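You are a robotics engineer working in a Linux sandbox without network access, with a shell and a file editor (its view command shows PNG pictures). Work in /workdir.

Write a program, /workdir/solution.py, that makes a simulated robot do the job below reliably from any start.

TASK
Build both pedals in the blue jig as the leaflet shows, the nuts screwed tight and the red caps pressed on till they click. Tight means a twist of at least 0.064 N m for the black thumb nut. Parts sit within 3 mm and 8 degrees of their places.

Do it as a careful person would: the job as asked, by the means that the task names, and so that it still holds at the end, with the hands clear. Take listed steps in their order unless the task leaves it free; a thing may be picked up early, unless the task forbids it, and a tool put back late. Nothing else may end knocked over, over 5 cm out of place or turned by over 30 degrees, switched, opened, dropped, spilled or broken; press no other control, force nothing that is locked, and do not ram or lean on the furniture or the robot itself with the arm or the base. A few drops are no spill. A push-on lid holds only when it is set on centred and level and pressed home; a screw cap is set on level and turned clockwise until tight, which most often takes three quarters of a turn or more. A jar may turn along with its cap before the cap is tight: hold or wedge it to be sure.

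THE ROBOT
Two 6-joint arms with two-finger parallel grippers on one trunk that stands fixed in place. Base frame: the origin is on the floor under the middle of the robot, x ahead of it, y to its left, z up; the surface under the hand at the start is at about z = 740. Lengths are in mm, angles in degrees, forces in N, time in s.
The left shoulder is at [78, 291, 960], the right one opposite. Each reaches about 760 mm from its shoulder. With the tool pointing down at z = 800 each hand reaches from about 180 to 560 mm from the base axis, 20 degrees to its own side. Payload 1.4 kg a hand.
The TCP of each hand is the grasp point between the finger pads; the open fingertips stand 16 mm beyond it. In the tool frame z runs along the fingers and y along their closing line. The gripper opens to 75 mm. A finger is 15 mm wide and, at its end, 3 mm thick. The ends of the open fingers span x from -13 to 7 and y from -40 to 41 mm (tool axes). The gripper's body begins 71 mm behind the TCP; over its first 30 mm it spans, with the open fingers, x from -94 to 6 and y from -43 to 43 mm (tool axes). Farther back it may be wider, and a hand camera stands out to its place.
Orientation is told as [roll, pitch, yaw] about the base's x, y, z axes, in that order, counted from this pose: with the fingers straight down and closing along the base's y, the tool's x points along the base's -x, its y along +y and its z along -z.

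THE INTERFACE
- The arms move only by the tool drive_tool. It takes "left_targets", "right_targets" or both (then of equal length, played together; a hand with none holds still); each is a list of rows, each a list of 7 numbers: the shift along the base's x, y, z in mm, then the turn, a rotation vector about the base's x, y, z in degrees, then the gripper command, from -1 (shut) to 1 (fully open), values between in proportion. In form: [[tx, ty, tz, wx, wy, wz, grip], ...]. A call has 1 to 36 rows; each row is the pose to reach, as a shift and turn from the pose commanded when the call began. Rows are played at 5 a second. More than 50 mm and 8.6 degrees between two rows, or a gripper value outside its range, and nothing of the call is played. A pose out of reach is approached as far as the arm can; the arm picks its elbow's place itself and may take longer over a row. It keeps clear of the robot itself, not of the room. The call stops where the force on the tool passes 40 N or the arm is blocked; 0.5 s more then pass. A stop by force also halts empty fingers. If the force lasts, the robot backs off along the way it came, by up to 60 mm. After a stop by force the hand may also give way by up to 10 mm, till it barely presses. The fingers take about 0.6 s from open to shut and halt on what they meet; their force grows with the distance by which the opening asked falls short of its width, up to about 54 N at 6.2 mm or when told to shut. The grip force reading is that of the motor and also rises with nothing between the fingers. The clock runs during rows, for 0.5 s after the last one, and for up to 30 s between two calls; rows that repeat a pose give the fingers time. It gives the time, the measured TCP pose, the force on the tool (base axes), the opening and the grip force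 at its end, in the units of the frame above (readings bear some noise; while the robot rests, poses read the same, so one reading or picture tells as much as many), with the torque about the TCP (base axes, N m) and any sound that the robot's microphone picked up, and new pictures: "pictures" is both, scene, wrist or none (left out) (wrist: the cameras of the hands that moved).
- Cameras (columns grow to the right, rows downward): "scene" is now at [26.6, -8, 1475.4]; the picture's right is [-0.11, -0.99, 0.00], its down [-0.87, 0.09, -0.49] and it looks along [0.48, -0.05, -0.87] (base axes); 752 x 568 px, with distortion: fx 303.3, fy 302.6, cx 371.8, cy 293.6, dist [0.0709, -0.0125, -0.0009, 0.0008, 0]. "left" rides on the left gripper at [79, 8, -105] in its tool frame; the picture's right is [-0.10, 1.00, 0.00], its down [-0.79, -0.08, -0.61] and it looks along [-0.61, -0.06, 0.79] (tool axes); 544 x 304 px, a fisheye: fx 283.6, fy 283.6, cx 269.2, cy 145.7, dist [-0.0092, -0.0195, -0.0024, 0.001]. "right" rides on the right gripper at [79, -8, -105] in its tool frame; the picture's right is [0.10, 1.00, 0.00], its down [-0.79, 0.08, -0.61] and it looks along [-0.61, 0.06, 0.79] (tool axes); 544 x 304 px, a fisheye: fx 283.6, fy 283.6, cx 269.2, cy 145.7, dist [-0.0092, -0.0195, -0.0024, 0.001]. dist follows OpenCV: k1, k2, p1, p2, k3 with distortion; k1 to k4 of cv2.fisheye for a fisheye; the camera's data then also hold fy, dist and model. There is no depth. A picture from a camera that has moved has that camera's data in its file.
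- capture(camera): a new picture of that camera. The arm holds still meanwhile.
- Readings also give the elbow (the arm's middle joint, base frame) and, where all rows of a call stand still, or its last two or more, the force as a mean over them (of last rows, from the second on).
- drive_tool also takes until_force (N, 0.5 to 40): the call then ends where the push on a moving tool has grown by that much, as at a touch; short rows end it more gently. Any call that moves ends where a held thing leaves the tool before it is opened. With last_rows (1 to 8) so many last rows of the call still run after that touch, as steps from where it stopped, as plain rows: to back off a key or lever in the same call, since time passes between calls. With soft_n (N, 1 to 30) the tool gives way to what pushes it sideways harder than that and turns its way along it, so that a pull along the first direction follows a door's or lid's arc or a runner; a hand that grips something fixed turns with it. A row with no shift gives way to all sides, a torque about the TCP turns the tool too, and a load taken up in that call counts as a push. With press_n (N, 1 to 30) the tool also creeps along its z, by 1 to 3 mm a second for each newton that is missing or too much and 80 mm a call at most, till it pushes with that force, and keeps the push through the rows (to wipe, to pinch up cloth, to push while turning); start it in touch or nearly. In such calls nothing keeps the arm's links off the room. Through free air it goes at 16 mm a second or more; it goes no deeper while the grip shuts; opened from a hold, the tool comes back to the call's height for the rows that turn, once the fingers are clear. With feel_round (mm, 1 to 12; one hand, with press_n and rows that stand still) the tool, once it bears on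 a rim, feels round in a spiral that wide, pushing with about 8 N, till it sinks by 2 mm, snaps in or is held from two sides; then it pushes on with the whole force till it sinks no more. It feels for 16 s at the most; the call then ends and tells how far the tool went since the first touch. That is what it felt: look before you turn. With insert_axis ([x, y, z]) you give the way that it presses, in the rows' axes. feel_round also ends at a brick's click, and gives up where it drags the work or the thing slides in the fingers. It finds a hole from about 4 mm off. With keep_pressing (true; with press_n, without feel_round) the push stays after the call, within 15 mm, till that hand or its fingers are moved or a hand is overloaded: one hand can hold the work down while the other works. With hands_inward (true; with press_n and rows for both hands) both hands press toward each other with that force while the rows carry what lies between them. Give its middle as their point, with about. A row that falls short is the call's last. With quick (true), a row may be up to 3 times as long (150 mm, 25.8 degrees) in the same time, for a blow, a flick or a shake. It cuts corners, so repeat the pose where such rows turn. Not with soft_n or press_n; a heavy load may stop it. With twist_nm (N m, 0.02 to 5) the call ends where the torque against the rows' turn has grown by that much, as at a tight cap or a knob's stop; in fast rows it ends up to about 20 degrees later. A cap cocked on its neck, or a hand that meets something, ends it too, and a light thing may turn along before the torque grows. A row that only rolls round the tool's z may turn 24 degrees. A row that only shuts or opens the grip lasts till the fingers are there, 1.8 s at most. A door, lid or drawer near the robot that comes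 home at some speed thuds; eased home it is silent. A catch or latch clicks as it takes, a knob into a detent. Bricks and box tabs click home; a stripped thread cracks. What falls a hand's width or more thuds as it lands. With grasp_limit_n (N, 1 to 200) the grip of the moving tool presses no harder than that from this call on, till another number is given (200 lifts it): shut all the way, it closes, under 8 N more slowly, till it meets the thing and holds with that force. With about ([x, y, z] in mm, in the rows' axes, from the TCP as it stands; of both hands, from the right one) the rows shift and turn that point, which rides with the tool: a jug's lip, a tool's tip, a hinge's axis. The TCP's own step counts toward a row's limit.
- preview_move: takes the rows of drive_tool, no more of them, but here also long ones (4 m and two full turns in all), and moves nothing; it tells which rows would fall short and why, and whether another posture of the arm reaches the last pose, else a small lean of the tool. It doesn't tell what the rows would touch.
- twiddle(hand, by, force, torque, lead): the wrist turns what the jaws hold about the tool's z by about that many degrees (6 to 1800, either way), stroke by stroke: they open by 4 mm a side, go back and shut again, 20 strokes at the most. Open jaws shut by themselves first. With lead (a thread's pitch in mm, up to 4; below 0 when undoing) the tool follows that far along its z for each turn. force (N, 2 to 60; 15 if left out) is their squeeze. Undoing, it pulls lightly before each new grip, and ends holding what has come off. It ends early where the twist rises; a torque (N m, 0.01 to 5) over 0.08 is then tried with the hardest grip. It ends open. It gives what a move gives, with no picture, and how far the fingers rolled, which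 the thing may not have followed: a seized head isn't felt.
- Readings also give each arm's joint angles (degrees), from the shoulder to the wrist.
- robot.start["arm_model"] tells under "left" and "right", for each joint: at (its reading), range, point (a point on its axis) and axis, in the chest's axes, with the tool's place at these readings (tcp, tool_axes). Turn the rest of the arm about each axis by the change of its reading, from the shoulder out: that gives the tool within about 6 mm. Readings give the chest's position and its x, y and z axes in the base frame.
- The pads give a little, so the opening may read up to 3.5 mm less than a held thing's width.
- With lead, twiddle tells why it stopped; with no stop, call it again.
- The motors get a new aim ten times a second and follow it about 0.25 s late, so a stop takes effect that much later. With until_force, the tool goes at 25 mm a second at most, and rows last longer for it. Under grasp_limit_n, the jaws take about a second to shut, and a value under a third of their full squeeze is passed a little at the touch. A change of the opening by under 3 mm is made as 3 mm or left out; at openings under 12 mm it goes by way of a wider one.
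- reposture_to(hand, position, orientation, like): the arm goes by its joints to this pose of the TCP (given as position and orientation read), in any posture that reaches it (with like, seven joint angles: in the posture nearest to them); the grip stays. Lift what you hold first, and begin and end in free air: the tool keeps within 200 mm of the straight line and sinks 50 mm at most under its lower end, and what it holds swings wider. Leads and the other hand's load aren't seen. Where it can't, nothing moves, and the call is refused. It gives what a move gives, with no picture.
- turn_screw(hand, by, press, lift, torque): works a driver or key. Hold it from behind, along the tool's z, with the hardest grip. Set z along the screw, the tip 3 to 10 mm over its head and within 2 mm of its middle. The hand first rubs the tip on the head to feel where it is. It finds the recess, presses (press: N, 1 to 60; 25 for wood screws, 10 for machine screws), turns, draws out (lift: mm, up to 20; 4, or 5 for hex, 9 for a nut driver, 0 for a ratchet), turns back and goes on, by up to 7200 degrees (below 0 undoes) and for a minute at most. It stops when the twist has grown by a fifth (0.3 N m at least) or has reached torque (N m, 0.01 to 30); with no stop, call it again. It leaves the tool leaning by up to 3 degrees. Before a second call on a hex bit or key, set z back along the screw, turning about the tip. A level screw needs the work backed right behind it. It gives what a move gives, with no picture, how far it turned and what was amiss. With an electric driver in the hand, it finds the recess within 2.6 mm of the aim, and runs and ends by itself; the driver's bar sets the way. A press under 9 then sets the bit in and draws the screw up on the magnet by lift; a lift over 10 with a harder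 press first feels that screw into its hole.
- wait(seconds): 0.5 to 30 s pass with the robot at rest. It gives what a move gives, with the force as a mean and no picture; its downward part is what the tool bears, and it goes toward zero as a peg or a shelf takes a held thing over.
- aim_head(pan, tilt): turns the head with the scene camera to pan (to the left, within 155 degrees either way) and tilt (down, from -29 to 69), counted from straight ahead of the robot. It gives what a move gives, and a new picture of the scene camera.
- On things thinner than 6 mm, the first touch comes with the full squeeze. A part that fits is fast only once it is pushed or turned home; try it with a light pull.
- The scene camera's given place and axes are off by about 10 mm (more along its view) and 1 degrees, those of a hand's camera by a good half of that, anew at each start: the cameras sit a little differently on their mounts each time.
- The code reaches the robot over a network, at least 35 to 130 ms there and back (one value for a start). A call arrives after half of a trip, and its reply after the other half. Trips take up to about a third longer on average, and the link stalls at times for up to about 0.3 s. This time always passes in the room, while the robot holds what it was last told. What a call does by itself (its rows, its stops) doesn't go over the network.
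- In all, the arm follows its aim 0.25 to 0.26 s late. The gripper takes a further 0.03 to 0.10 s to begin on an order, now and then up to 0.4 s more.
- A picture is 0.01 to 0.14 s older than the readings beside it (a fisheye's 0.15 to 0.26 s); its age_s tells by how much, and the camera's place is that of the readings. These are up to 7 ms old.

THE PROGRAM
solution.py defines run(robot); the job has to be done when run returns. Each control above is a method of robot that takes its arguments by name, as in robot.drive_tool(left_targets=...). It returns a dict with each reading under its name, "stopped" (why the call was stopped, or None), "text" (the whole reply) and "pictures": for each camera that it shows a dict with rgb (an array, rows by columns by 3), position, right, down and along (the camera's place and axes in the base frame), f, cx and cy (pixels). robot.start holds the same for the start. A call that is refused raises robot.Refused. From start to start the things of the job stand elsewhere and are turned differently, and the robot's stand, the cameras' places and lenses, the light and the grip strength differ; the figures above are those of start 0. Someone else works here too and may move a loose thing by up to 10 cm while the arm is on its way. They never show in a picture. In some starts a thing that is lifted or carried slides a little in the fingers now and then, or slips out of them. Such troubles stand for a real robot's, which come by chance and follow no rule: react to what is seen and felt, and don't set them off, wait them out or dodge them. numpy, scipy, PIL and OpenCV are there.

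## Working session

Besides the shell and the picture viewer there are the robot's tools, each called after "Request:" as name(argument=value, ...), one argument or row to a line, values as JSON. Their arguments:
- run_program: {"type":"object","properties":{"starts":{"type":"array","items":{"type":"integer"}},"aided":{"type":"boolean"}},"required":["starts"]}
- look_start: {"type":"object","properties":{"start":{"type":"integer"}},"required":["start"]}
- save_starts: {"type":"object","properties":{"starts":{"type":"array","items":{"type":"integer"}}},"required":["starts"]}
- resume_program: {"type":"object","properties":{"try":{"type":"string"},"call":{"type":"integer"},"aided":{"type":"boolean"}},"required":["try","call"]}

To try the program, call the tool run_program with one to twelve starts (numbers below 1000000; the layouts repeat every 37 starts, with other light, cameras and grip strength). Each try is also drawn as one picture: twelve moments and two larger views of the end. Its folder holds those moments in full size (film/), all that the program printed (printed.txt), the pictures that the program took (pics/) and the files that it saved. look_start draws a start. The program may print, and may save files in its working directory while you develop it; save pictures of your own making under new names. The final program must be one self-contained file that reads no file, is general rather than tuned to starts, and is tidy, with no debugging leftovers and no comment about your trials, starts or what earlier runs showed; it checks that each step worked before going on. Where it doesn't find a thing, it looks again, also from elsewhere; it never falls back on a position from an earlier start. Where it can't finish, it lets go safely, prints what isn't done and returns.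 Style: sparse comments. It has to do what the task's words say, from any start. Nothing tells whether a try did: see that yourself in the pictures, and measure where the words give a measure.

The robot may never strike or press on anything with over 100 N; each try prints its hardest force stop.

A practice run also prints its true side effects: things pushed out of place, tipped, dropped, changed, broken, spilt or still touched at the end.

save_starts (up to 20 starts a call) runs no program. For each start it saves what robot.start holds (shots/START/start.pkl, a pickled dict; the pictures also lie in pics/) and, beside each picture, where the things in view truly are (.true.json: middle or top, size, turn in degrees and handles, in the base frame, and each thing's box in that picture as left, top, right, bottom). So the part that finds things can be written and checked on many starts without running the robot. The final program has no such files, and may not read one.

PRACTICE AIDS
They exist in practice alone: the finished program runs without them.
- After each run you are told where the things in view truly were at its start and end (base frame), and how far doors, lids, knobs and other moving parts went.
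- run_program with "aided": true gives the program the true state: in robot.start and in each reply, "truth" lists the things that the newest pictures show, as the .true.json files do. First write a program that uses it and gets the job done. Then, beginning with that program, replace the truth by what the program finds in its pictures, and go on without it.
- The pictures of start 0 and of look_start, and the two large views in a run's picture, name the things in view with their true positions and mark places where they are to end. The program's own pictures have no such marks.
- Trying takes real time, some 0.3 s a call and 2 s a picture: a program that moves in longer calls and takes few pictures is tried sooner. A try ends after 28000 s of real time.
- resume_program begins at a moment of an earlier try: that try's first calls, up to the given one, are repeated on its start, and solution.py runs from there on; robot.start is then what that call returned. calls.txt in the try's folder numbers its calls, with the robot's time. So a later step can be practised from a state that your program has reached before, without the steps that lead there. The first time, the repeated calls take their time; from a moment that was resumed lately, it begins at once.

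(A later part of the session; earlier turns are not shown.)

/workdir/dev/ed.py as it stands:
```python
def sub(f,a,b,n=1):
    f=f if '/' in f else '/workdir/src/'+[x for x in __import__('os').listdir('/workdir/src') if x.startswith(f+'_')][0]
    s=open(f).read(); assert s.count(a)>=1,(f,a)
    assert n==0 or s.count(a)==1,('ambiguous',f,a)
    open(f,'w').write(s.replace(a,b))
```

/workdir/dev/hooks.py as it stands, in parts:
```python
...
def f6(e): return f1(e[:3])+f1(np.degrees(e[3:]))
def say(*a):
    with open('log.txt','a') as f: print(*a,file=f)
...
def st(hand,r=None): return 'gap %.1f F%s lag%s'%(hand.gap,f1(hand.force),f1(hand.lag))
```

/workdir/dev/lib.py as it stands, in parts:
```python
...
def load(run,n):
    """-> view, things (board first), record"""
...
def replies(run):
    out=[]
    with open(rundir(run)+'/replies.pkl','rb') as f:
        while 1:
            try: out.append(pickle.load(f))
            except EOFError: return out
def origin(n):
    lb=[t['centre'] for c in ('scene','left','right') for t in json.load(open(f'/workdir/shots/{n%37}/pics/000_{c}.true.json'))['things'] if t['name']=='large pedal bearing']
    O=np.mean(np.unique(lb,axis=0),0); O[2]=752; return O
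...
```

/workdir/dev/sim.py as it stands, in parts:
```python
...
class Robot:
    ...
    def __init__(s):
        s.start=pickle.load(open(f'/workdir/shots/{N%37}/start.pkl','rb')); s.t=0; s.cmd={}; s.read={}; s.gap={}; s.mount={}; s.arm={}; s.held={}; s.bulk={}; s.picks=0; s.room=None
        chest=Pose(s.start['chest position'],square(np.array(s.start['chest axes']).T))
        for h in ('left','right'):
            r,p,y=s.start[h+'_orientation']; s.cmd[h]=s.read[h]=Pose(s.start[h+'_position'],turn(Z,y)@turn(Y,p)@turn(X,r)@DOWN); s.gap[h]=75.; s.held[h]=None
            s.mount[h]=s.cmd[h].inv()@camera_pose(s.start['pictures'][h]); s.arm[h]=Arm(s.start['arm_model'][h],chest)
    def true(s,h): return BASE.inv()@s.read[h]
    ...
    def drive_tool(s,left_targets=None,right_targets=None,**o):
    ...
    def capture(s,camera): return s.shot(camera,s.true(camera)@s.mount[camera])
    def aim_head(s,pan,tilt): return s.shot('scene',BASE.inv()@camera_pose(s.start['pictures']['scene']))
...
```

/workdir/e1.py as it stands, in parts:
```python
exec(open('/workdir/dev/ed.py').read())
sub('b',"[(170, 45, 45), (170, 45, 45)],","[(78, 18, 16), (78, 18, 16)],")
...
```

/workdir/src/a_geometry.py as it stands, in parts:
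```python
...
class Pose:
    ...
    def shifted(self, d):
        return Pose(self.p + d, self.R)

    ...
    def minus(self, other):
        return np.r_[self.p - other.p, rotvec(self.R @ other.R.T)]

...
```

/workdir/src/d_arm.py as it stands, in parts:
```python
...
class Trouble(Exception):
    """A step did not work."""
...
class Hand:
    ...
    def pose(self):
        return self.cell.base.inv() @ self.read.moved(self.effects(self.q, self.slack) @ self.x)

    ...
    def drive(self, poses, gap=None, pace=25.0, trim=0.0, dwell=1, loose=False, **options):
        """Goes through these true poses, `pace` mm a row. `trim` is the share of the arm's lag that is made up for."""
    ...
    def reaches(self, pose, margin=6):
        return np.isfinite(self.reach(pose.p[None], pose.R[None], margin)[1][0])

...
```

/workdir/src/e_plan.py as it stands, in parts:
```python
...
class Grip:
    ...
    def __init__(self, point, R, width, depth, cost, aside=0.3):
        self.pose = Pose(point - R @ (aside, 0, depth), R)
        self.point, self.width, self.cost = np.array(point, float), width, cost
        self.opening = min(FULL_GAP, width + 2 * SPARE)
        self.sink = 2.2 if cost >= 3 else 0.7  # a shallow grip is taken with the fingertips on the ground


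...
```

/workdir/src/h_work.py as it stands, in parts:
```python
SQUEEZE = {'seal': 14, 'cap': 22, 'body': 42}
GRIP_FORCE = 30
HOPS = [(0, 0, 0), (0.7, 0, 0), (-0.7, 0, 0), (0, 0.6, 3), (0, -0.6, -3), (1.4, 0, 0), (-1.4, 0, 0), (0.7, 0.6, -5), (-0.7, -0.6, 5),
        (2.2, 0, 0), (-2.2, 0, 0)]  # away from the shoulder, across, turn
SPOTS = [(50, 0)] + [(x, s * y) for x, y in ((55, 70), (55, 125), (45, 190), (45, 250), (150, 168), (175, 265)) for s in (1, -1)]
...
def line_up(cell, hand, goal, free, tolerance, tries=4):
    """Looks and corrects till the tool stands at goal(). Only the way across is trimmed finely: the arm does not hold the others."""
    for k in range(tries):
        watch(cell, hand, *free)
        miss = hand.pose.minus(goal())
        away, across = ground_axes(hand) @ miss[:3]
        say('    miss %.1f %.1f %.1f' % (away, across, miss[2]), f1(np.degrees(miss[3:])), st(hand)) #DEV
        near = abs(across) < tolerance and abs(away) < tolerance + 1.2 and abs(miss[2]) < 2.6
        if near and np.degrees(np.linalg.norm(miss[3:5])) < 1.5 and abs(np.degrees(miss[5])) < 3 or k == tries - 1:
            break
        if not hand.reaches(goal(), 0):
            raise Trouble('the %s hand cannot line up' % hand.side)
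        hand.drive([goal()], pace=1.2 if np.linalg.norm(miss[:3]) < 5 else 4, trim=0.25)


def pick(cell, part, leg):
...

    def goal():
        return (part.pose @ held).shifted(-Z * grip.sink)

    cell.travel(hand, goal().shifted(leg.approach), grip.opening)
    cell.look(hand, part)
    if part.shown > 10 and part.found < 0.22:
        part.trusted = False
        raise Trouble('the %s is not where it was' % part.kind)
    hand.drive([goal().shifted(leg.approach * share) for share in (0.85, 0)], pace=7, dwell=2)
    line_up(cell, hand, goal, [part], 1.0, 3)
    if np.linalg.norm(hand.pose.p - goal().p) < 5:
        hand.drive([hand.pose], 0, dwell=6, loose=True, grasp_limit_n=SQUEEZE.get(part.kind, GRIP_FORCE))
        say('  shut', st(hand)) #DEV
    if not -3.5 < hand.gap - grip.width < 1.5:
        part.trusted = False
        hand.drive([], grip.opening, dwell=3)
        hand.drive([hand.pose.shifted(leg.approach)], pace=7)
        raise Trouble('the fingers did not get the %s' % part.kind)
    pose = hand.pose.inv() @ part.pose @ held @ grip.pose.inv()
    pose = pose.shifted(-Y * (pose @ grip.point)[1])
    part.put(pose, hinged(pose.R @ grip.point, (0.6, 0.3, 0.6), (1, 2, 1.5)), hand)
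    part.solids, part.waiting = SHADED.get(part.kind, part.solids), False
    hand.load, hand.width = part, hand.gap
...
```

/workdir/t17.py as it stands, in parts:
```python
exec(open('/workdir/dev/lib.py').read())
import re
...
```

```bash
cd /workdir; cat > /tmp/q.py <<'E'
exec(open('/workdir/dev/lib.py').read())
R=replies('022_start0')
for n,name,k,r in R:
    if n in (89,90,91,92,93,102,103,104,122,123,124,125):
        print(n,name,{a:b for a,b in k.items() if 'targets' not in a}, r.get('text','')[:900].replace('\n',' | '))
        print()
E
python3 /tmp/q.py
```

```text
89 drive_tool {} time: 205.1 | left_position: [422.8, 47.0, 774.3] | left_orientation: [0.9, 16.9, -138.1] | left_contact_force: [-0.9, 0.8, 3.2] | left_mean force: [-1.48, 1.18, 3.14] | left_moment: [-0.03, 0.12, 0.03] | left_finger_gap: 33.1 | left_grip_force: 0.5 | left_joint angles: [46.7, 48.3, 0.0, 89.4, 40.9, 106.9, -91.8] | left_elbow: [208.9, 141.9, 1136.2] | right_position: [255.3, -387.9, 1003.0] | right_orientation: [0.9, -2.3, -8.1] | right_contact_force: [0.6, 0.4, 0.6] | right_mean force: [0.07, 0.13, -0.04] | right_moment: [0.0, -0.02, -0.04] | right_finger_gap: 74.9 | right_grip_force: 0.0 | right_joint angles: [-22.5, -5.0, 0.0, 103.8, 79.2, 88.5, -14.3] | right_elbow: [57.1, -299.0, 1222.9] | left joints allow a turn about the tool's z of: [20.0, -220.0] | chest position: [-0.1, -0.1, 960.0] | chest axes: [[1.0, 0.0, 0.0], [0.0, 1.0, 0.0], [0.0, 0.0, 1.0]] | head pan, tilt: [0.0, 57.9]

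90 capture {'camera': 'left'} taken

91 drive_tool {'grasp_limit_n': 14} time: 207.3 | left_position: [423.6, 47.7, 775.2] | left_orientation: [0.9, 17.2, -138.2] | left_contact_force: [-0.1, 0.9, 1.0] | left_mean force: [-0.05, -0.65, 0.84] | left_moment: [-0.08, 0.03, -0.03] | left_finger_gap: 18.2 | left_grip_force: 13.3 | left_joint angles: [46.7, 48.3, 0.0, 89.4, 40.9, 107.2, -91.9] | left_elbow: [208.9, 141.9, 1136.2] | right_position: [255.3, -387.9, 1003.0] | right_orientation: [0.9, -2.3, -8.1] | right_contact_force: [-0.1, -0.7, 0.0] | right_mean force: [-0.16, 0.03, -0.25] | right_moment: [-0.03, 0.02, -0.01] | right_finger_gap: 74.9 | right_grip_force: 0.1 | right_joint angles: [-22.5, -5.0, 0.0, 103.8, 79.2, 88.5, -14.3] | right_elbow: [57.1, -299.0, 1222.9] | left joints allow a turn about the tool's z of: [20.0, -220.0] | chest position: [-0.1, -0.1, 960.0] | chest axes: [[1.0, 0.0, 0.0], [0.0, 1.0, 0.0], [0.0, 0.0, 1.0]] | head pan, tilt: [0.0, 57.9]

92 drive_tool {} time: 208.9 | left_position: [423.6, 47.6, 775.1] | left_orientation: [0.9, 17.2, -138.2] | left_contact_force: [-1.0, 0.2, 0.9] | left_mean force: [-0.11, -0.21, 0.17] | left_moment: [0.01, 0.0, 0.02] | left_finger_gap: 31.9 | left_grip_force: 0.0 | left_joint angles: [46.7, 48.3, 0.0, 89.4, 40.9, 107.2, -91.9] | left_elbow: [208.9, 141.9, 1136.2] | right_position: [255.3, -387.9, 1003.0] | right_orientation: [0.9, -2.3, -8.1] | right_contact_force: [-0.1, -0.5, -0.1] | right_mean force: [0.24, 0.03, 0.04] | right_moment: [-0.03, -0.02, -0.03] | right_finger_gap: 74.9 | right_grip_force: 0.1 | right_joint angles: [-22.5, -5.0, 0.0, 103.8, 79.2, 88.5, -14.3] | right_elbow: [57.1, -299.0, 1222.9] | left joints allow a turn about the tool's z of: [20.0, -220.0] | chest position: [-0.1, -0.1, 960.0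] | chest axes: [[1.0, 0.0, 0.0], [0.0, 1.0, 0.0], [0.0, 0.0, 1.0]] | head pan, tilt: [0.0, 57.9]

93 drive_tool {} time: 210.4 | left_position: [424.0, 49.2, 798.2] | left_orientation: [0.8, 17.2, -138.2] | left_contact_force: [-2.9, 3.3, -1.3] | left_moment: [-0.01, -0.03, 0.07] | left_finger_gap: 31.9 | left_grip_force: 0.1 | left_joint angles: [46.5, 45.4, 0.0, 88.7, 44.5, 107.2, -92.0] | left_elbow: [202.9, 149.1, 1145.2] | right_position: [255.3, -387.9, 1003.0] | right_orientation: [0.9, -2.3, -8.1] | right_contact_force: [-0.4, 0.7, 0.3] | right_moment: [-0.01, -0.02, 0.0] | right_finger_gap: 74.9 | right_grip_force: 0.0 | right_joint angles: [-22.5, -5.0, 0.0, 103.8, 79.2, 88.5, -14.3] | right_elbow: [57.1, -299.0, 1222.9] | left joints allow a turn about the tool's z of: [20.0, -220.0] | chest position: [-0.1, -0.1, 960.0] | chest axes: [[1.0, 0.0, 0.0], [0.0, 1.0, 0.0], [0.0, 0.0, 1.0]] | head pan, tilt: [0.0, 57.9]

102 capture {'camera': 'right'} taken

103 drive_tool {'grasp_limit_n': 14} time: 244.1 | left_position: [270.9, 400.7, 1003.1] | left_orientation: [2.8, -6.2, 7.4] | left_contact_force: [1.0, 0.4, 0.6] | left_mean force: [0.86, 0.5, 0.35] | left_moment: [0.04, 0.02, 0.04] | left_finger_gap: 74.6 | left_grip_force: 0.0 | left_joint angles: [-22.0, -5.2, 0.0, 103.5, 74.9, 91.2, -14.5] | left_elbow: [56.9, 298.8, 1223.0] | right_position: [422.9, 50.5, 767.9] | right_orientation: [-4.0, -27.8, -10.7] | right_contact_force: [0.2, -0.3, 0.8] | right_mean force: [-0.02, 0.03, 0.49] | right_moment: [0.03, -0.01, 0.02] | right_finger_gap: 18.2 | right_grip_force: 8.9 | right_joint angles: [48.4, 58.0, 0.0, 67.1, 43.5, 115.8, 57.5] | right_elbow: [221.9, -118.0, 1099.9] | right joints allow a turn about the tool's z of: [60.0, -180.0] | chest position: [-0.1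, -0.1, 960.0] | chest axes: [[1.0, 0.0, 0.0], [0.0, 1.0, 0.0], [0.0, 0.0, 1.0]] | head pan, tilt: [0.0, 57.9]

104 drive_tool {} time: 245.4 | left_position: [270.9, 400.7, 1003.1] | left_orientation: [2.8, -6.2, 7.4] | left_contact_force: [1.5, 1.6, 0.7] | left_mean force: [0.98, 0.34, 0.26] | left_moment: [0.02, 0.01, -0.03] | left_finger_gap: 74.6 | left_grip_force: 0.1 | left_joint angles: [-22.0, -5.2, 0.0, 103.5, 74.9, 91.2, -14.5] | left_elbow: [56.9, 298.8, 1223.0] | right_position: [422.9, 50.6, 767.9] | right_orientation: [-4.0, -27.8, -10.7] | right_contact_force: [0.5, 1.3, 0.1] | right_mean force: [0.08, 0.25, 0.1] | right_moment: [-0.01, -0.03, 0.01] | right_finger_gap: 32.4 | right_grip_force: 0.1 | right_joint angles: [48.4, 58.0, 0.0, 67.1, 43.4, 115.8, 57.5] | right_elbow: [221.9, -118.0, 1099.9] | right joints allow a turn about the tool's z of: [60.0, -180.0] | chest position: [-0.1, -0.1, 960.0] | chest axes: [[1.0, 0.0, 0.0], [0.0, 1.0, 0.0], [0.0, 0.0, 1.0]] | head pan, tilt: [0.0, 57.9]

122 drive_tool {} time: 323.4 | left_position: [271.8, 400.7, 1004.1] | left_orientation: [2.8, -6.0, 7.2] | left_contact_force: [-0.5, -0.1, -0.3] | left_mean force: [-0.47, -0.21, -0.18] | left_moment: [0.01, 0.01, 0.03] | left_finger_gap: 74.9 | left_grip_force: 0.1 | left_joint angles: [-21.9, -4.8, 0.0, 103.0, 75.3, 91.2, -14.6] | left_elbow: [58.0, 299.0, 1223.1] | right_position: [334.1, -182.2, 773.7] | right_orientation: [4.6, 14.6, 123.6] | right_contact_force: [-0.6, -0.9, 0.6] | right_mean force: [-0.67, -0.73, 1.61] | right_moment: [0.0, 0.01, -0.01] | right_finger_gap: 32.9 | right_grip_force: 0.1 | right_joint angles: [39.3, 30.1, 0.0, 123.2, 32.9, 104.0, -83.0] | right_elbow: [178.0, -203.0, 1188.1] | right joints allow a turn about the tool's z of: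 [210.0, -30.0] | chest position: [-0.1, -0.1, 960.0] | chest axes: [[1.0, 0.0, 0.0], [0.0, 1.0, 0.0], [0.0, 0.0, 1.0]] | head pan, tilt: [0.0, 57.9]

123 capture {'camera': 'right'} taken

124 drive_tool {'grasp_limit_n': 14} time: 325.6 | left_position: [271.9, 400.7, 1004.1] | left_orientation: [2.8, -6.0, 7.2] | left_contact_force: [-1.0, 0.1, -0.3] | left_mean force: [-0.62, -0.19, -0.51] | left_moment: [-0.01, -0.01, 0.02] | left_finger_gap: 74.9 | left_grip_force: 0.0 | left_joint angles: [-21.9, -4.8, 0.0, 103.0, 75.3, 91.2, -14.6] | left_elbow: [58.0, 299.0, 1223.1] | right_position: [334.5, -182.9, 774.1] | right_orientation: [4.5, 14.6, 123.6] | right_contact_force: [0.6, 1.5, -0.1] | right_mean force: [0.02, 0.35, -0.04] | right_moment: [0.03, 0.0, -0.01] | right_finger_gap: 22.1 | right_grip_force: 15.2 | right_joint angles: [39.2, 30.0, 0.0, 123.3, 32.9, 104.0, -83.0] | right_elbow: [178.1, -204.0, 1188.9] | right joints allow a turn about the tool's z of: [210.0, -30.0] | chest position: [-0.1, -0.1, 960.0] | chest axes: [[1.0, 0.0, 0.0], [0.0, 1.0, 0.0], [0.0, 0.0, 1.0]] | head pan, tilt: [0.0, 57.9]

125 drive_tool {} time: 327.0 | left_position: [271.9, 400.7, 1004.1] | left_orientation: [2.8, -6.0, 7.2] | left_contact_force: [-1.1, -0.5, -0.6] | left_moment: [-0.02, -0.04, -0.02] | left_finger_gap: 74.9 | left_grip_force: 0.0 | left_joint angles: [-21.9, -4.8, 0.0, 103.0, 75.3, 91.2, -14.6] | left_elbow: [58.0, 299.0, 1223.1] | right_position: [334.6, -182.4, 790.1] | right_orientation: [4.5, 14.6, 123.6] | right_contact_force: [2.4, 1.9, -2.0] | right_moment: [0.0, -0.01, 0.02] | right_finger_gap: 22.1 | right_grip_force: 15.1 | right_joint angles: [39.3, 27.3, 0.0, 122.5, 36.3, 104.0, -83.0] | right_elbow: [168.9, -211.1, 1195.2] | right joints allow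 a turn about the tool's z of: [210.0, -30.0] | chest position: [-0.1, -0.1, 960.0] | chest axes: [[1.0, 0.0, 0.0], [0.0, 1.0, 0.0], [0.0, 0.0, 1.0]] | head pan, tilt: [0.0, 57.9]
```

```bash
cd /workdir; cat > solution.py <<'E'
import numpy as np
def run(robot):
    def d(rows,**k):
        r=robot.drive_tool(left_targets=rows,**k); print(r['left_position'],r['left_finger_gap'],r['left_grip_force'],r['left_contact_force'],r.get('heard'),r['stopped']); return r
    robot.capture(camera='left')
    d([[0,0,0,0,0,0,-1]]*5)
    d([[0,0,z,0,0,0,-1] for z in (5,10,15,20,20)])
    robot.capture(camera='left')
    d([[0,0,z,0,0,0,-1] for z in (30,60,60)])
    robot.capture(camera='left')
    d([[x,0,0,0,0,0,-1] for x in (30,0,30,0,0)])
    robot.capture(camera='left')
    robot.aim_head(pan=5,tilt=62)
E
cat runs/022_start0/calls.txt | sed -n 88,95p | cut -c1-200
```

```text
88 203.1 s capture
89 205.1 s drive_tool
90 205.1 s capture
91 207.3 s drive_tool
92 208.9 s drive_tool
93 210.4 s drive_tool
94 214.4 s drive_tool
95 214.4 s capture
```

Request:
resume_program(
  try="022_start0",
  call=91,
  aided=true,
)

```text
start 0: the program ran to its end; ended at 214 s after 9 calls; force stops 0; side effects: ped seal a is still touched; picture: runs/023_start0/film.png
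truly, at the start (base frame, mm): pedal spindle middle [435.0, 255.0, 814.0], turned -90.0 degrees; green shaft seal middle [332.0, 130.0, 764.0], turned -90.0 degrees; large pedal bearing middle [332.0, 20.0, 765.0], turned -90.0 degrees; pedal body middle [512.0, 190.0, 796.0], turned -90.0 degrees; small pedal bearing middle [332.0, 185.0, 765.0], turned -90.0 degrees; brass bush middle [332.0, 75.0, 766.0], turned -90.0 degrees; amber reflector middle [420.0, 140.0, 782.0], turned -90.0 degrees; amber reflector middle [420.0, 195.0, 782.0], turned -90.0 degrees; pedal spindle middle [435.0, -305.0, 814.0], turned -90.0 degrees; green shaft seal middle [332.0, -180.0, 764.0], turned -90.0 degrees; large pedal bearing middle [332.0, -70.0, 765.0], turned -90.0 degrees; pedal body middle [380.0, -207.0, 792.0], turned -99.0 degrees; small pedal bearing middle [332.0, -235.0, 765.0], turned -90.0 degrees; brass bush middle [332.0, -125.0, 766.0], turned -90.0 degrees; amber reflector middle [420.0, -190.0, 782.0], turned -90.0 degrees; amber reflector middle [420.0, -245.0, 782.0], turned -90.0 degrees
truly, at the end (base frame, mm): pedal spindle middle [482.0, 39.0, 816.0], turned -89.0 degrees; green shaft seal middle [421.0, 58.0, 831.0], turned -96.0 degrees; large pedal bearing middle [332.0, 20.0, 765.0], turned -90.0 degrees; pedal body middle [512.0, 190.0, 796.0], turned -90.0 degrees; small pedal bearing middle [332.0, 185.0, 765.0], turned -90.0 degrees; brass bush middle [332.0, 75.0, 766.0], turned -90.0 degrees; amber reflector middle [420.0, 140.0, 782.0], turned -90.0 degrees; amber reflector middle [420.0, 195.0, 782.0], turned -90.0 degrees; pedal spindle middle [482.0, -89.0, 816.0], turned -90.0 degrees; green shaft seal middle [332.0, -180.0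, 764.0], turned -90.0 degrees; large pedal bearing middle [332.0, -70.0, 765.0], turned -90.0 degrees; pedal body middle [380.0, -207.0, 792.0], turned -99.0 degrees; small pedal bearing middle [332.0, -235.0, 765.0], turned -90.0 degrees; brass bush middle [332.0, -125.0, 766.0], turned -90.0 degrees; amber reflector middle [420.0, -190.0, 782.0], turned -90.0 degrees; amber reflector middle [420.0, -245.0, 782.0], turned -90.0 degrees
[423.4, 47.8, 774.8] 18.0 11.5 [-0.3, 0.5, -0.2] None None
[422.9, 47.8, 793.1] 18.0 11.6 [-0.4, 0.5, -2.1] None None
[422.6, 47.7, 852.4] 18.0 11.4 [-0.3, 0.5, -1.3] None None
[421.9, 46.9, 851.3] 18.0 11.4 [2.6, -2.1, -0.2] None None
```

```bash
cd /workdir; ls runs/023_start0/pics; python3 - <<'E'
from PIL import Image
import glob
fs=sorted(glob.glob('/workdir/runs/023_start0/pics/*left.png'))[-4:]
M=Image.new('RGB',(1200,900))
for k,f in enumerate(fs):
    im=Image.open(f).rotate(180).crop((172,100,372,250)).resize((600,450),Image.BICUBIC)
    M.paste(im,(k%2*600,k//2*450))
M.save('/workdir/pics/a.png')
E
```

```text
118_left.json
118_left.png
121_left.json
121_left.png
123_left.json
123_left.png
125_left.json
125_left.png
126_scene.json
126_scene.png
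```

View /workdir/pics/a.png

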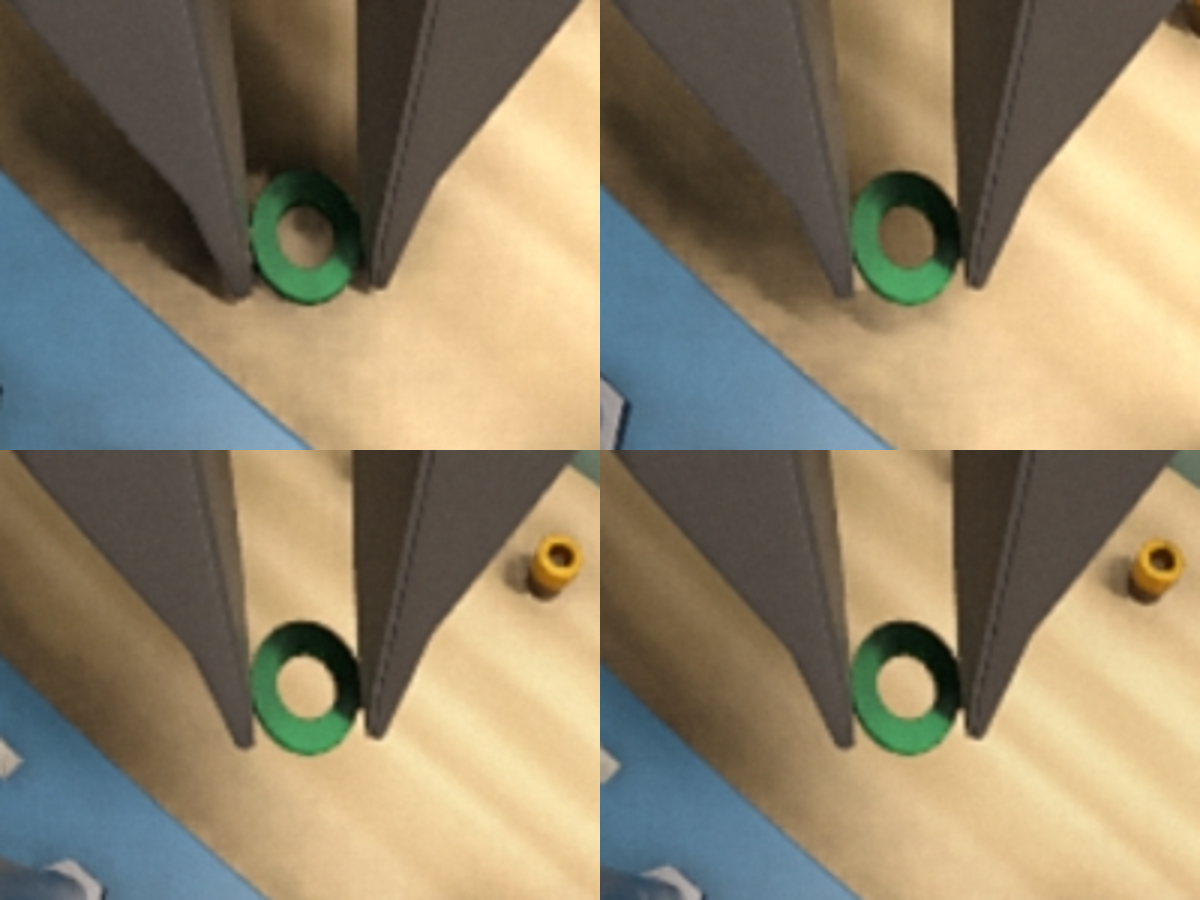

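```bash
cd /workdir; grep -n -A62 'STAGED DROP spindle' runs/022_start19/log.txt | cut -c1-190 | head -90; grep -n -B8 -A4 'STOP' runs/022_start13/log.txt | cut -c1-190 | head -70
```

```text
49:STAGED DROP spindle [151.8 125.4 54.2] k 7/11 (c55 t116 r127)
50-  raised: the spindle slipped out of the fingers
51-TROUBLE the spindle slipped out of the fingers (c57 t119 r131)
52-  #20 c59 l 1063 0.92 e[0.8 -0.8 0.1][-0.3 -0.2 0.0]
53-  hunt spindle [('0.11', '[133.0 160.0]'), ('0.05', '[3.0 -270.0]'), ('0.03', '[113.0 -18.0]')]
54-  #21 c61 l 1320 0.91 e[0.6 0.9 -0.7][0.2 -0.1 0.1]
55-  inspect spindle [151.6 126.8 10.0] -> [155.4 128.5 1.9] [-0.5 0.9 0.0] merit 0.68 (0.45 0.72 0.10) lead 0.24
56-route spindle l(-63,4)(-89,8) g[0.0 40.0] d0 to[45.0 190.1] > l(90,-38)(0,55) g[0.0 60.0] d0 to[149.8 64.0] 34.5  (c61 t127 r152)
57-pick spindle [155.4 128.5 1.9] l(-63,4)(-89,8) g[0.0 40.0] d0 to[45.0 190.1] (c61 t127 r200)
58-  #22 c63 l 1258 0.89 e[0.1 0.4 -0.8][-0.2 -0.1 0.1] | spindle 89 0.50 d[-4.1 -1.3 -0.9][1.3 0.5 -3.0]
59-  #23 c65 l 1179 0.90 e[0.7 -0.7 2.2][-0.1 -0.3 -0.1] | spindle 100 0.50 d[0.3 0.3 0.5][0.0 -0.2 0.2]
60-    miss -0.3 1.0 10.0 [0.3 -0.2 -0.0] gap 18.8 F[-0.7 0.1 10.9] lag[-0.7 1.9 8.4]
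61-  #24 c67 l 1213 0.83 e[-0.1 0.3 -0.3][0.1 -0.0 0.0] | spindle 144 0.50 d[-0.0 0.8 -0.5][0.7 0.5 -0.5]
62-    miss -0.2 0.5 2.7 [-0.4 -0.7 0.4] gap 19.3 F[-5.0 1.2 7.2] lag[0.7 1.4 3.1]
63-  #25 c69 l 1203 0.86 e[-0.1 -0.3 -0.1][-0.1 0.0 0.0] | spindle 138 0.49 d[-0.6 0.3 -1.6][0.8 0.6 -0.3]
64-    miss 0.1 0.4 3.0 [-1.0 -1.1 0.6] gap 19.2 F[-2.3 0.5 7.3] lag[0.1 0.8 2.1]
65-  shut gap 18.6 F[5.0 -1.7 5.2] lag[0.0 0.1 0.5]
66-  raised: the fingers did not get the spindle
67-TROUBLE the fingers did not get the spindle (c72 t171 r241)
68-  #26 c75 l 990 0.92 e[0.5 0.8 -0.2][0.1 -0.1 0.1]
69-    missing? seal [0.0 155.0 10.0] 31 0.00 1
70-  hunt spindle [('0.08', '[35.0 144.0]'), ('0.04', '[-39.0 -270.0]'), ('0.03', '[103.0 -4.0]')]
71-  #27 c77 l 702 0.90 e[0.7 -1.4 -0.5][-0.5 -0.0 0.1]
72-  inspect spindle [131.2 175.0 10.0] -> [27.1 136.3 13.5] [1.0 0.1 -0.2] merit 0.11 (0.29 -0.04 0.08) lead 0.29
73-  #28 c79 l 677 0.90 e[0.3 1.6 0.1][0.4 0.1 0.1]
74-    missing? bush [0.0 100.0 10.0] 32 0.06 1
75-  inspect spindle [76.5 139.1 2.5] -> [44.8 135.1 -5.8] [-0.4 0.3 0.9] merit 0.46 (0.51 0.52 0.18) lead 0.16
76-route spindle l(-38,7)(90,-20) g[0.0 60.0] d0 to[149.8 64.0] 1.4  (c79 t188 r262)
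77-pick spindle [44.8 135.1 -5.8] l(-38,7)(90,-20) g[0.0 60.0] d0 to[149.8 64.0] (c79 t188 r262)
78-  #29 c81 l 1014 0.93 e[0.4 0.6 -0.2][0.0 -0.3 0.1] | spindle 21 0.38 d[0.0 1.0 -0.5][-0.0 -0.3 0.2]
79-    missing? seal [0.0 155.0 10.0] 41 0.00 2
80-  #30 c83 l 1155 0.95 e[0.3 -0.1 -0.1][-0.0 -0.1 0.0] | spindle 133 0.10 d[-2.5 -2.7 -0.2][-1.0 1.4 -0.8]
81-    missing? seal [0.0 155.0 10.0] 69 0.00 3
82-    miss 0.0 -0.4 -2.4 [0.8 -1.6 0.8] gap 18.0 F[0.6 0.4 0.9] lag[-1.1 -1.9 -2.5]
83-  #31 c85 l 1193 0.94 e[-0.1 -0.6 -0.1][-0.0 -0.0 -0.1] | spindle 133 0.11 d[-0.3 -0.0 -0.2][-0.3 0.4 -0.1]
84-    missing? seal [0.0 155.0 10.0] 71 0.00 4
85-    miss -0.3 -1.8 -2.2 [0.3 -0.6 0.2] gap 18.0 F[-2.7 0.2 0.1] lag[-0.6 -0.6 -2.3]
86-  #32 c87 l 1178 0.94 e[0.1 -0.2 0.2][-0.0 -0.1 0.0] | spindle 131 0.10 d[-0.1 -0.2 0.4][0.0 0.9 -0.7]
87-    missing? seal [0.0 155.0 10.0] 71 0.00 5
88-    miss -0.9 -1.0 -2.3 [-0.1 -1.3 0.9] gap 18.0 F[-1.9 0.1 -0.7] lag[-0.1 -0.4 -1.9]
89-  shut gap 0.0 F[-0.1 0.5 -0.1] lag[0.8 -0.1 -2.3]
90-  raised: the fingers did not get the spindle
91-TROUBLE the fingers did not get the spindle (c90 t208 r280)
92-  #33 c93 l 1060 0.92 e[-0.1 1.3 -0.6][0.3 -0.2 -0.0]
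93-  hunt seal [('0.26', '[29.0 172.0]')]
94-  #34 c95 l 892 0.88 e[0.6 0.4 -0.1][-0.3 -0.0 0.2]
95-  inspect seal [0.0 155.0 10.0] -> [21.4 167.2 10.2] [0.8 0.6 -0.2] merit 0.71 (0.57 0.43 0.06) lead 0.40
96-  #35 c97 l 897 0.87 e[0.1 -0.0 -0.1][0.0 -0.3 -0.1]
97-    missing? small bearing [0.0 210.0 10.0] 28 0.03 1
98-  hunt spindle [('0.09', '[31.0 144.0]'), ('0.07', '[197.0 -228.0]'), ('0.04', '[187.0 52.0]')]
99-  #36 c99 l 1073 0.89 e[-0.4 0.2 -0.0][0.2 0.2 0.0]
100-  inspect spindle [26.2 149.0 10.0] -> [44.8 124.1 9.8] [-0.3 0.9 -0.1] merit 0.93 (0.73 0.82 0.15) lead 0.43
101-route spindle l(-72,39)(90,-55) g[0.0 40.0] d0 to[45.0 250.0] > l(70,20)(-20,20) g[0.0 60.0] d0 to[149.8 64.0] 16.7  (c99 t226 r318)
102-pick spindle [44.8 124.1 9.8] l(-72,39)(90,-55) g[0.0 40.0] d0 to[45.0 250.0] (c99 t226 r371)
103-  #37 c101 l 1195 0.84 e[0.3 0.2 0.7][-0.3 0.0 0.1] | spindle 109 0.44 d[-0.1 -0.1 -0.1][-0.1 0.4 0.4]
104-  #38 c103 l 1105 0.80 e[-0.1 -0.5 0.4][-0.1 -0.0 0.1] | spindle 116 0.13 d[-0.4 0.0 0.3][0.3 -0.5 0.8]
105-    miss 3.8 -1.6 1.0 [-0.9 0.3 -1.3] gap 18.4 F[1.4 0.4 4.7] lag[2.2 -2.4 1.2]
106-  #39 c105 l 1148 0.78 e[-0.1 -0.4 0.2][-0.2 -0.1 0.0] | spindle 116 0.13 d[-0.8 -0.4 -2.0][1.6 0.5 -0.4]
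107-    miss 3.7 -0.9 1.8 [-2.8 -1.1 -0.2] gap 18.4 F[0.4 0.9 4.4] lag[2.9 -2.3 1.0]
108-  #40 c107 l 1105 0.79 e[0.1 -0.3 0.4][-0.2 -0.0 -0.0] | spindle 112 0.23 d[-3.2 -0.9 -1.5][1.1 -0.3 -1.7]
109-    miss 5.6 -0.1 2.5 [-2.5 -0.4 1.5] gap 18.4 F[-1.1 2.6 6.2] lag[3.4 -2.4 1.5]
110-  raised: the fingers did not get the spindle
111-TROUBLE the fingers did not get the spindle (c109 t270 r411)
99-TROUBLE the fingers did not get the seal (c107 t259 r351)
100-  #35 c110 r 767 0.94 e[0.4 -0.5 -0.5][-0.3 -0.1 -0.0]
101-  hunt seal [('0.25', '[-15.0 182.0]')]
102-  #36 c114 l 844 0.94 e[-0.2 -0.8 -0.3][-0.0 0.0 0.1]
103-  inspect seal [-21.7 178.8 10.0] -> [-20.0 179.3 0.0] [0.0 -0.0 1.0] merit 0.85 (0.77 0.23 0.03) lead 0.42
104-route seal l(-90,25)(15,25) g[0.0 2.0] d12 to[149.8 64.0] 7.5  (c114 t277 r395)
105-pick seal [-20.0 179.3 0.0] l(-90,25)(15,25) g[0.0 2.0] d12 to[149.8 64.0] (c114 t277 r481)
106-  #37 c116 l 935 0.92 e[1.2 -0.4 0.2][-0.0 -0.2 0.1] | seal 72 0.92 d[-0.1 -0.2 -0.1][-0.3 0.0 0.0]
107:  STOP stopped in row 6 (left hand): the force on the tool passed its limit at 40 N (the readings are from after the stop); the commanded pose is now the mea
108-  #38 c118 l 813 0.90 e[0.4 0.1 0.3][0.1 0.0 0.1] | seal 71 0.84 d[-0.0 -0.0 0.1][0.4 -0.9 0.0]
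109-    miss -0.6 -0.8 2.1 [-0.4 1.1 0.0] gap 32.9 F[0.9 -0.3 1.3] lag[0.0 0.0 0.0]
110-  shut gap 18.4 F[0.4 -0.1 1.2] lag[0.5 0.1 0.3]
111-  raised: the fingers did not get the seal
--
114-  hunt seal [('0.24', '[-17.0 174.0]')]
115-  #40 c125 l 735 0.95 e[-0.2 0.2 0.5][0.1 -0.1 -0.0]
116-  inspect seal [-20.2 179.1 10.0] -> [-20.9 179.3 -0.1] [0.0 0.0 1.0] merit 0.85 (0.78 0.20 0.02) lead 0.37
117-route seal l(75,-15)(-135,-15) g[0.0 2.0] d0 to[149.8 64.0] 8.1  (c125 t325 r597)
118-pick seal [-20.9 179.3 -0.1] l(75,-15)(-135,-15) g[0.0 2.0] d0 to[149.8 64.0] (c125 t325 r764)
119-  #41 c127 l 888 0.88 e[0.3 0.9 0.2][-0.0 -0.1 0.2] | seal 63 0.86 d[0.0 -0.2 0.2][-0.3 0.5 -0.0]
120-  #42 c129 l 863 0.86 e[2.9 1.1 2.0][-0.2 -0.6 0.3] | seal 59 0.68 d[-0.2 0.1 -0.2][0.0 -0.2 0.0]
121-    miss 2.8 0.8 7.5 [-1.2 0.7 0.3] gap 32.4 F[0.2 14.7 28.2] lag[0.2 -0.2 5.7]
122:  STOP stopped in row 3 (left hand): the force on the tool passed its limit at 47 N (the readings are from after the stop); the commanded pose is now the mea
123-  #43 c131 l 863 0.85 e[-0.7 1.0 -0.8][0.1 0.1 0.0] | seal 65 0.70 d[0.1 -0.0 0.0][-0.0 0.1 -0.0]
124-    miss 2.3 0.9 8.1 [-1.4 0.3 0.4] gap 32.7 F[0.7 10.2 19.9] lag[0.0 0.0 0.0]
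125:  STOP stopped in row 4 (left hand): the force on the tool passed its limit at 50 N (the readings are from after the stop); the commanded pose is now the mea
126-  #44 c133 l 863 0.85 e[0.2 0.4 -0.2][0.1 -0.1 0.0] | seal 65 0.75 d[0.0 -0.0 0.0][-0.0 -0.1 0.0]
127-    miss 2.3 0.9 7.9 [-1.4 0.4 0.7] gap 32.7 F[0.4 10.2 19.8] lag[0.0 0.0 0.0]
128-  raised: the fingers did not get the seal
129-TROUBLE the fingers did not get the seal (c135 t367 r800)
```

```bash
cd /workdir; cat > /tmp/q.py <<'E'
exec(open('/workdir/dev/lib.py').read())
R=replies('022_start13')
print(origin(13))
for n,name,k,r in R:
    if n in (117,128,130,132):
        print(n,name,{a:b for a,b in k.items() if 'targets' not in a}, r.get('text','')[:1000].replace('\n',' | '))
        print()
s=pickle.load(open('/workdir/shots/13/start.pkl','rb'))
print(s['arm_model']['left'])
E
python3 /tmp/q.py; ls runs/022_start13/film
```

```text
[282.  25. 752.]
117 drive_tool {} time: 310.7 | left_position: [264.7, 198.6, 771.3] | left_orientation: [3.7, -25.2, -94.2] | left_contact_force: [0.9, -0.3, 1.3] | left_mean force: [-1.85, 1.34, 13.94] | left_moment: [0.04, 0.03, 0.06] | left_finger_gap: 32.9 | left_grip_force: 0.0 | left_joint angles: [19.6, 7.2, 0.0, 152.5, 9.3, 66.9, -71.5] | left_elbow: [110.1, 281.9, 1222.1] | right_position: [291.9, -398.8, 1004.3] | right_orientation: [-1.5, -10.6, -12.6] | right_contact_force: [1.8, -0.1, 0.7] | right_mean force: [1.03, -0.56, 0.33] | right_moment: [0.0, -0.01, -0.03] | right_finger_gap: 75.1 | right_grip_force: 0.1 | right_joint angles: [-21.7, -4.6, 0.0, 102.6, 71.3, 89.8, -8.9] | right_elbow: [58.9, -300.1, 1222.9] | left joints allow a turn about the tool's z of: [40.0, -210.0] | chest position: [-0.2, 0.1, 959.9] | chest axes: [[1.0, 0.0, 0.0], [0.0, 1.0,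 0.0], [0.0, 0.0, 1.0]] | head pan, tilt: [0.1, 58.0] | stops so far: 1, the hardest at 40 N | stopped in row 6 (left hand): the force on the tool passed its limit at 40 N (the readings are from after

128 drive_tool {} time: 360.6 | left_position: [259.1, 199.2, 771.3] | left_orientation: [-1.4, 15.4, 71.5] | left_contact_force: [0.2, 14.7, 28.2] | left_mean force: [-0.4, 15.04, 28.63] | left_moment: [-0.23, -0.43, 0.31] | left_finger_gap: 32.4 | left_grip_force: 0.1 | left_joint angles: [4.5, 17.6, 0.0, 146.0, 18.9, 74.7, 75.8] | left_elbow: [158.9, 292.2, 1211.9] | right_position: [291.5, -398.8, 1004.3] | right_orientation: [-1.5, -10.6, -12.6] | right_contact_force: [0.0, -0.7, 0.4] | right_mean force: [0.49, -0.07, 0.22] | right_moment: [0.01, 0.0, -0.02] | right_finger_gap: 75.1 | right_grip_force: 0.1 | right_joint angles: [-21.7, -4.7, 0.0, 102.6, 71.3, 89.8, -8.9] | right_elbow: [59.0, -299.2, 1222.9] | left joints allow a turn about the tool's z of: [210.0, -40.0] | chest position: [-0.4, 0.3, 959.9] | chest axes: [[1.0, 0.0, 0.0003], [0.0, 1.0, -0.0002], [-0.0003, 0.0002, 1.0]] | head pan, tilt: [0.1, 58.0] | stops so far: 1, the hardest at 40 N

130 drive_tool {} time: 362.0 | left_position: [259.9, 198.9, 772.7] | left_orientation: [-1.9, 15.6, 71.5] | left_contact_force: [0.7, 10.2, 19.9] | left_moment: [-0.12, -0.27, 0.15] | left_finger_gap: 32.7 | left_grip_force: 0.1 | left_joint angles: [4.3, 17.1, 0.0, 146.2, 18.7, 74.4, 75.8] | left_elbow: [157.0, 292.9, 1212.0] | right_position: [291.4, -399.1, 1004.3] | right_orientation: [-1.5, -10.6, -12.7] | right_contact_force: [1.4, -0.6, 0.5] | right_moment: [-0.02, 0.01, 0.01] | right_finger_gap: 75.1 | right_grip_force: 0.0 | right_joint angles: [-21.8, -4.7, 0.0, 102.6, 71.3, 89.8, -8.9] | right_elbow: [59.0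, -299.2, 1222.9] | left joints allow a turn about the tool's z of: [200.0, -40.0] | chest position: [-0.3, 0.2, 959.9] | chest axes: [[1.0, 0.0, 0.0002], [0.0, 1.0, -0.0001], [-0.0002, 0.0001, 1.0]] | head pan, tilt: [0.1, 58.0] | stops so far: 2, the hardest at 47 N | stopped in row 3 (left hand): the force on the tool passed its limit at 47 N (the readings are from after the stop); the commanded pose is now the measured one

132 drive_tool {} time: 363.5 | left_position: [259.8, 198.7, 772.7] | left_orientation: [-1.9, 15.7, 71.8] | left_contact_force: [0.4, 10.2, 19.8] | left_moment: [-0.08, -0.29, 0.2] | left_finger_gap: 32.7 | left_grip_force: 0.1 | left_joint angles: [4.3, 17.0, 0.0, 146.3, 18.6, 74.3, 76.1] | left_elbow: [157.0, 292.9, 1212.0] | right_position: [291.3, -399.4, 1004.3] | right_orientation: [-1.5, -10.6, -12.7] | right_contact_force: [1.9, -0.2, 0.5] | right_moment: [-0.03, -0.02, 0.0] | right_finger_gap: 75.1 | right_grip_force: 0.0 | right_joint angles: [-21.8, -4.7, 0.0, 102.6, 71.3, 89.8, -9.0] | right_elbow: [59.0, -299.2, 1222.9] | left joints allow a turn about the tool's z of: [200.0, -40.0] | chest position: [-0.3, 0.2, 959.9] | chest axes: [[1.0, 0.0, 0.0002], [0.0, 1.0, -0.0001], [-0.0002, 0.0001, 1.0]] | head pan, tilt: [0.1, 58.0] | stops so far: 3, the hardest at 50 N | stopped in row 4 (left hand): the force on the tool passed its limit at 50 N (the readings are from after the stop); the commanded pose is now the measured one

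{'at': [10.47, 5.64, 0.0, 100.07, 74.07, 89.64, 10.3], 'range': [[-148.0, 173.0], [-88.0, 118.0], [0.0, 0.0], [2.0, 175.0], [-88.0, 88.0], [2.0, 178.0], [-118.0, 118.0]], 'point': [[60.0, 300.0, -40.9], [79.7, 296.3, 0.0], [79.7, 296.3, 0.0], [105.2, 291.6, 262.7], [353.1, 245.8, 254.1], [392.2, 238.6, 180.3], [353.4, 245.5, 144.8]], 'axis': [[0.0, 0.0, -1.0], [0.1817, 0.9833, 0.0], [0.0, 0.0, 0.0], [0.1817, 0.9833, 0.0], [0.1817, 0.9833, 0.0], [0.9833, -0.1817, 0.0037], [-0.0025, 0.0069, 1.0]], 'slides': [False, False, False, False, False, False, False], 'tcp': [309.8, 244.8, 13.7], 'tool_axes': [[-1.0, 0.003, -0.0026], [0.003, 1.0, -0.0069], [0.0025, -0.0069, -1.0]]}
00_0s.png
01_14s.png
02_48s.png
03_72s.png
04_100s.png
05_119s.png
06_154s.png
07_195s.png
08_272s.png
09_359s.png
10_463s.png
11_551s.png
```

```bash
cd /workdir; for f in runs/01[5-9]_*/log.txt runs/02[01]_*/log.txt; do awk '/^pick/{k=$2; if ($2=="large"||$2=="small") k=$2} /^  shut/{print k,$3}' $f; done | sort -k1,1 -k2,2n | awk '{a[$1]=a[$1]" "$2} END{for(k in a) print k":"a[k]}' | cut -c1-600; cat /tmp/all.txt | tail -n +16
```

```text
6.0:  
spindle: 7.6 7.6 7.7 7.7 7.7 7.7 7.8 7.8 7.8 7.8 7.8 7.8 7.8 7.8 7.8 7.8 7.8 7.8 7.9 8.0
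25.0: 
small: 0.0 5.7 5.7 15.8 15.8 15.9 16.0 16.0 16.0 16.0 16.0 16.1 16.1 16.1 16.1 16.2 16.2 16.2 16.3 19.7 25.1
cap: 24.7 24.8 24.8 24.8 24.8 24.8 24.8 24.8 24.8 25.0 25.0 25.0 25.0 25.0 25.0 25.0 27.2
reflector: 6.0 6.0 6.0 6.0 6.0 6.0 6.0 6.0 6.1 6.1 6.1 6.1 6.1 6.1 6.1 6.1 6.1 6.1 6.1 6.3
nut: 15.3 15.4 15.6 15.6 15.6 15.6 15.6 15.7 15.8 15.8
body: 19.2 19.4 19.4 19.8 25.3 25.3 25.3 25.4 25.4 25.4 25.4 25.4 25.4 25.4 25.5 25.5 25.5 25.5 25.5 25.5 25.5 25.5 25.5 25.5 25.5 25.6 25.6 25.6 25.7 25.8 25.8 25.8 61.6
large: 19.7 19.8 19.8 19.8 19.9 19.9 19.9 19.9 19.9 19.9 19.9 20.0 20.0 20.1 20.1 20.2 20.2 20.2 20.2
bush: 11.8 11.9 12.0 12.0 12.0 12.0 12.0 12.0 12.0 12.2 12.2 12.2 12.2 12.2
seal: 22.1 22.1 22.1 22.1 22.1 22.1 22.2 22.2 22.2 22.2 22.3 22.3 22.3 22.3 22.3 22.3 22.3 22.4 22.4 22.4 22.4 22.4 22.4
stub 17  placed 20 of 20 sim t 1177 cpu 76 looks 169 {'WORLD coll': 171, 'set down': 2}
stub 6  placed 20 of 20 sim t 1020 cpu 73 looks 153 {'WORLD coll': 54, 'set down': 1}
stub 7  placed 20 of 20 sim t 1133 cpu 107 looks 168 {'WORLD coll': 209, 'set down': 2}
stub 10  placed 20 of 20 sim t 1058 cpu 78 looks 160 {'WORLD coll': 55, 'set down': 2, 'in the way': 1}
stub 23  placed 20 of 20 sim t 1078 cpu 64 looks 162 {'WORLD coll': 206, 'set down': 1}
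```

```bash
cd /workdir; cat > /tmp/e.py <<'E'
exec(open('/workdir/dev/ed.py').read())
sub('e',"        self.sink = 2.2 if cost >= 3 else 0.7  # a shallow grip is taken with the fingertips on the ground\n",
 "        self.shallow = cost >= 3  # taken with the fingertips on the ground\n")
sub('h',"""    def goal():
        return (part.pose @ held).shifted(-Z * grip.sink)
""","""    def goal():
        return (part.pose @ held).shifted(Z * (2.5 if grip.shallow else -0.7))
""")
sub('h',"""    if np.linalg.norm(hand.pose.p - goal().p) < 5:
        hand.drive([hand.pose], 0,""","""    if np.linalg.norm(hand.pose.p - goal().p) < 5:
        if grip.shallow:
            hand.drive([goal().shifted(-Z * 5)], pace=1.5, dwell=2, trim=0.25, loose=True)
            say('  floor', f6(hand.pose.minus(part.pose @ held)), st(hand)) #DEV
        hand.drive([hand.pose], 0,""")
sub('h',"""    if not -3.5 < hand.gap - grip.width < 1.5:""","""    if not -GIVE.get(part.kind, 4) < hand.gap - grip.width < 1.5:""")
sub('h',"""GRIP_FORCE = 30
""","""GRIP_FORCE = 30
GIVE = {'seal': 7}  # how far a part squashes between the fingertips
""")
sub('h',"""        if not hand.reaches(goal(), 0):
            raise Trouble('the %s hand cannot line up' % hand.side)
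        hand.drive([goal()], pace=1.2 if np.linalg.norm(miss[:3]) < 5 else 4, trim=0.25)
""","""        if not hand.reaches(goal(), 0) or hand.drive([goal()], pace=1.2 if np.linalg.norm(miss[:3]) < 5 else 4, trim=0.25)['stopped']:
            raise Trouble('the %s hand cannot line up' % hand.side)
""")
E
python3 /tmp/e.py; grep -n "sink" src/*.py dev/*.py | grep -v "^src/i_"; cat dev/x7m.py | head -5; diff <(cat src/z_run.py dev/x7.py) dev/x7m.py
```

```text
def build(cell):
    persist(cell, allot)
    checkpoint(cell) #DEV
47a48
> 
```

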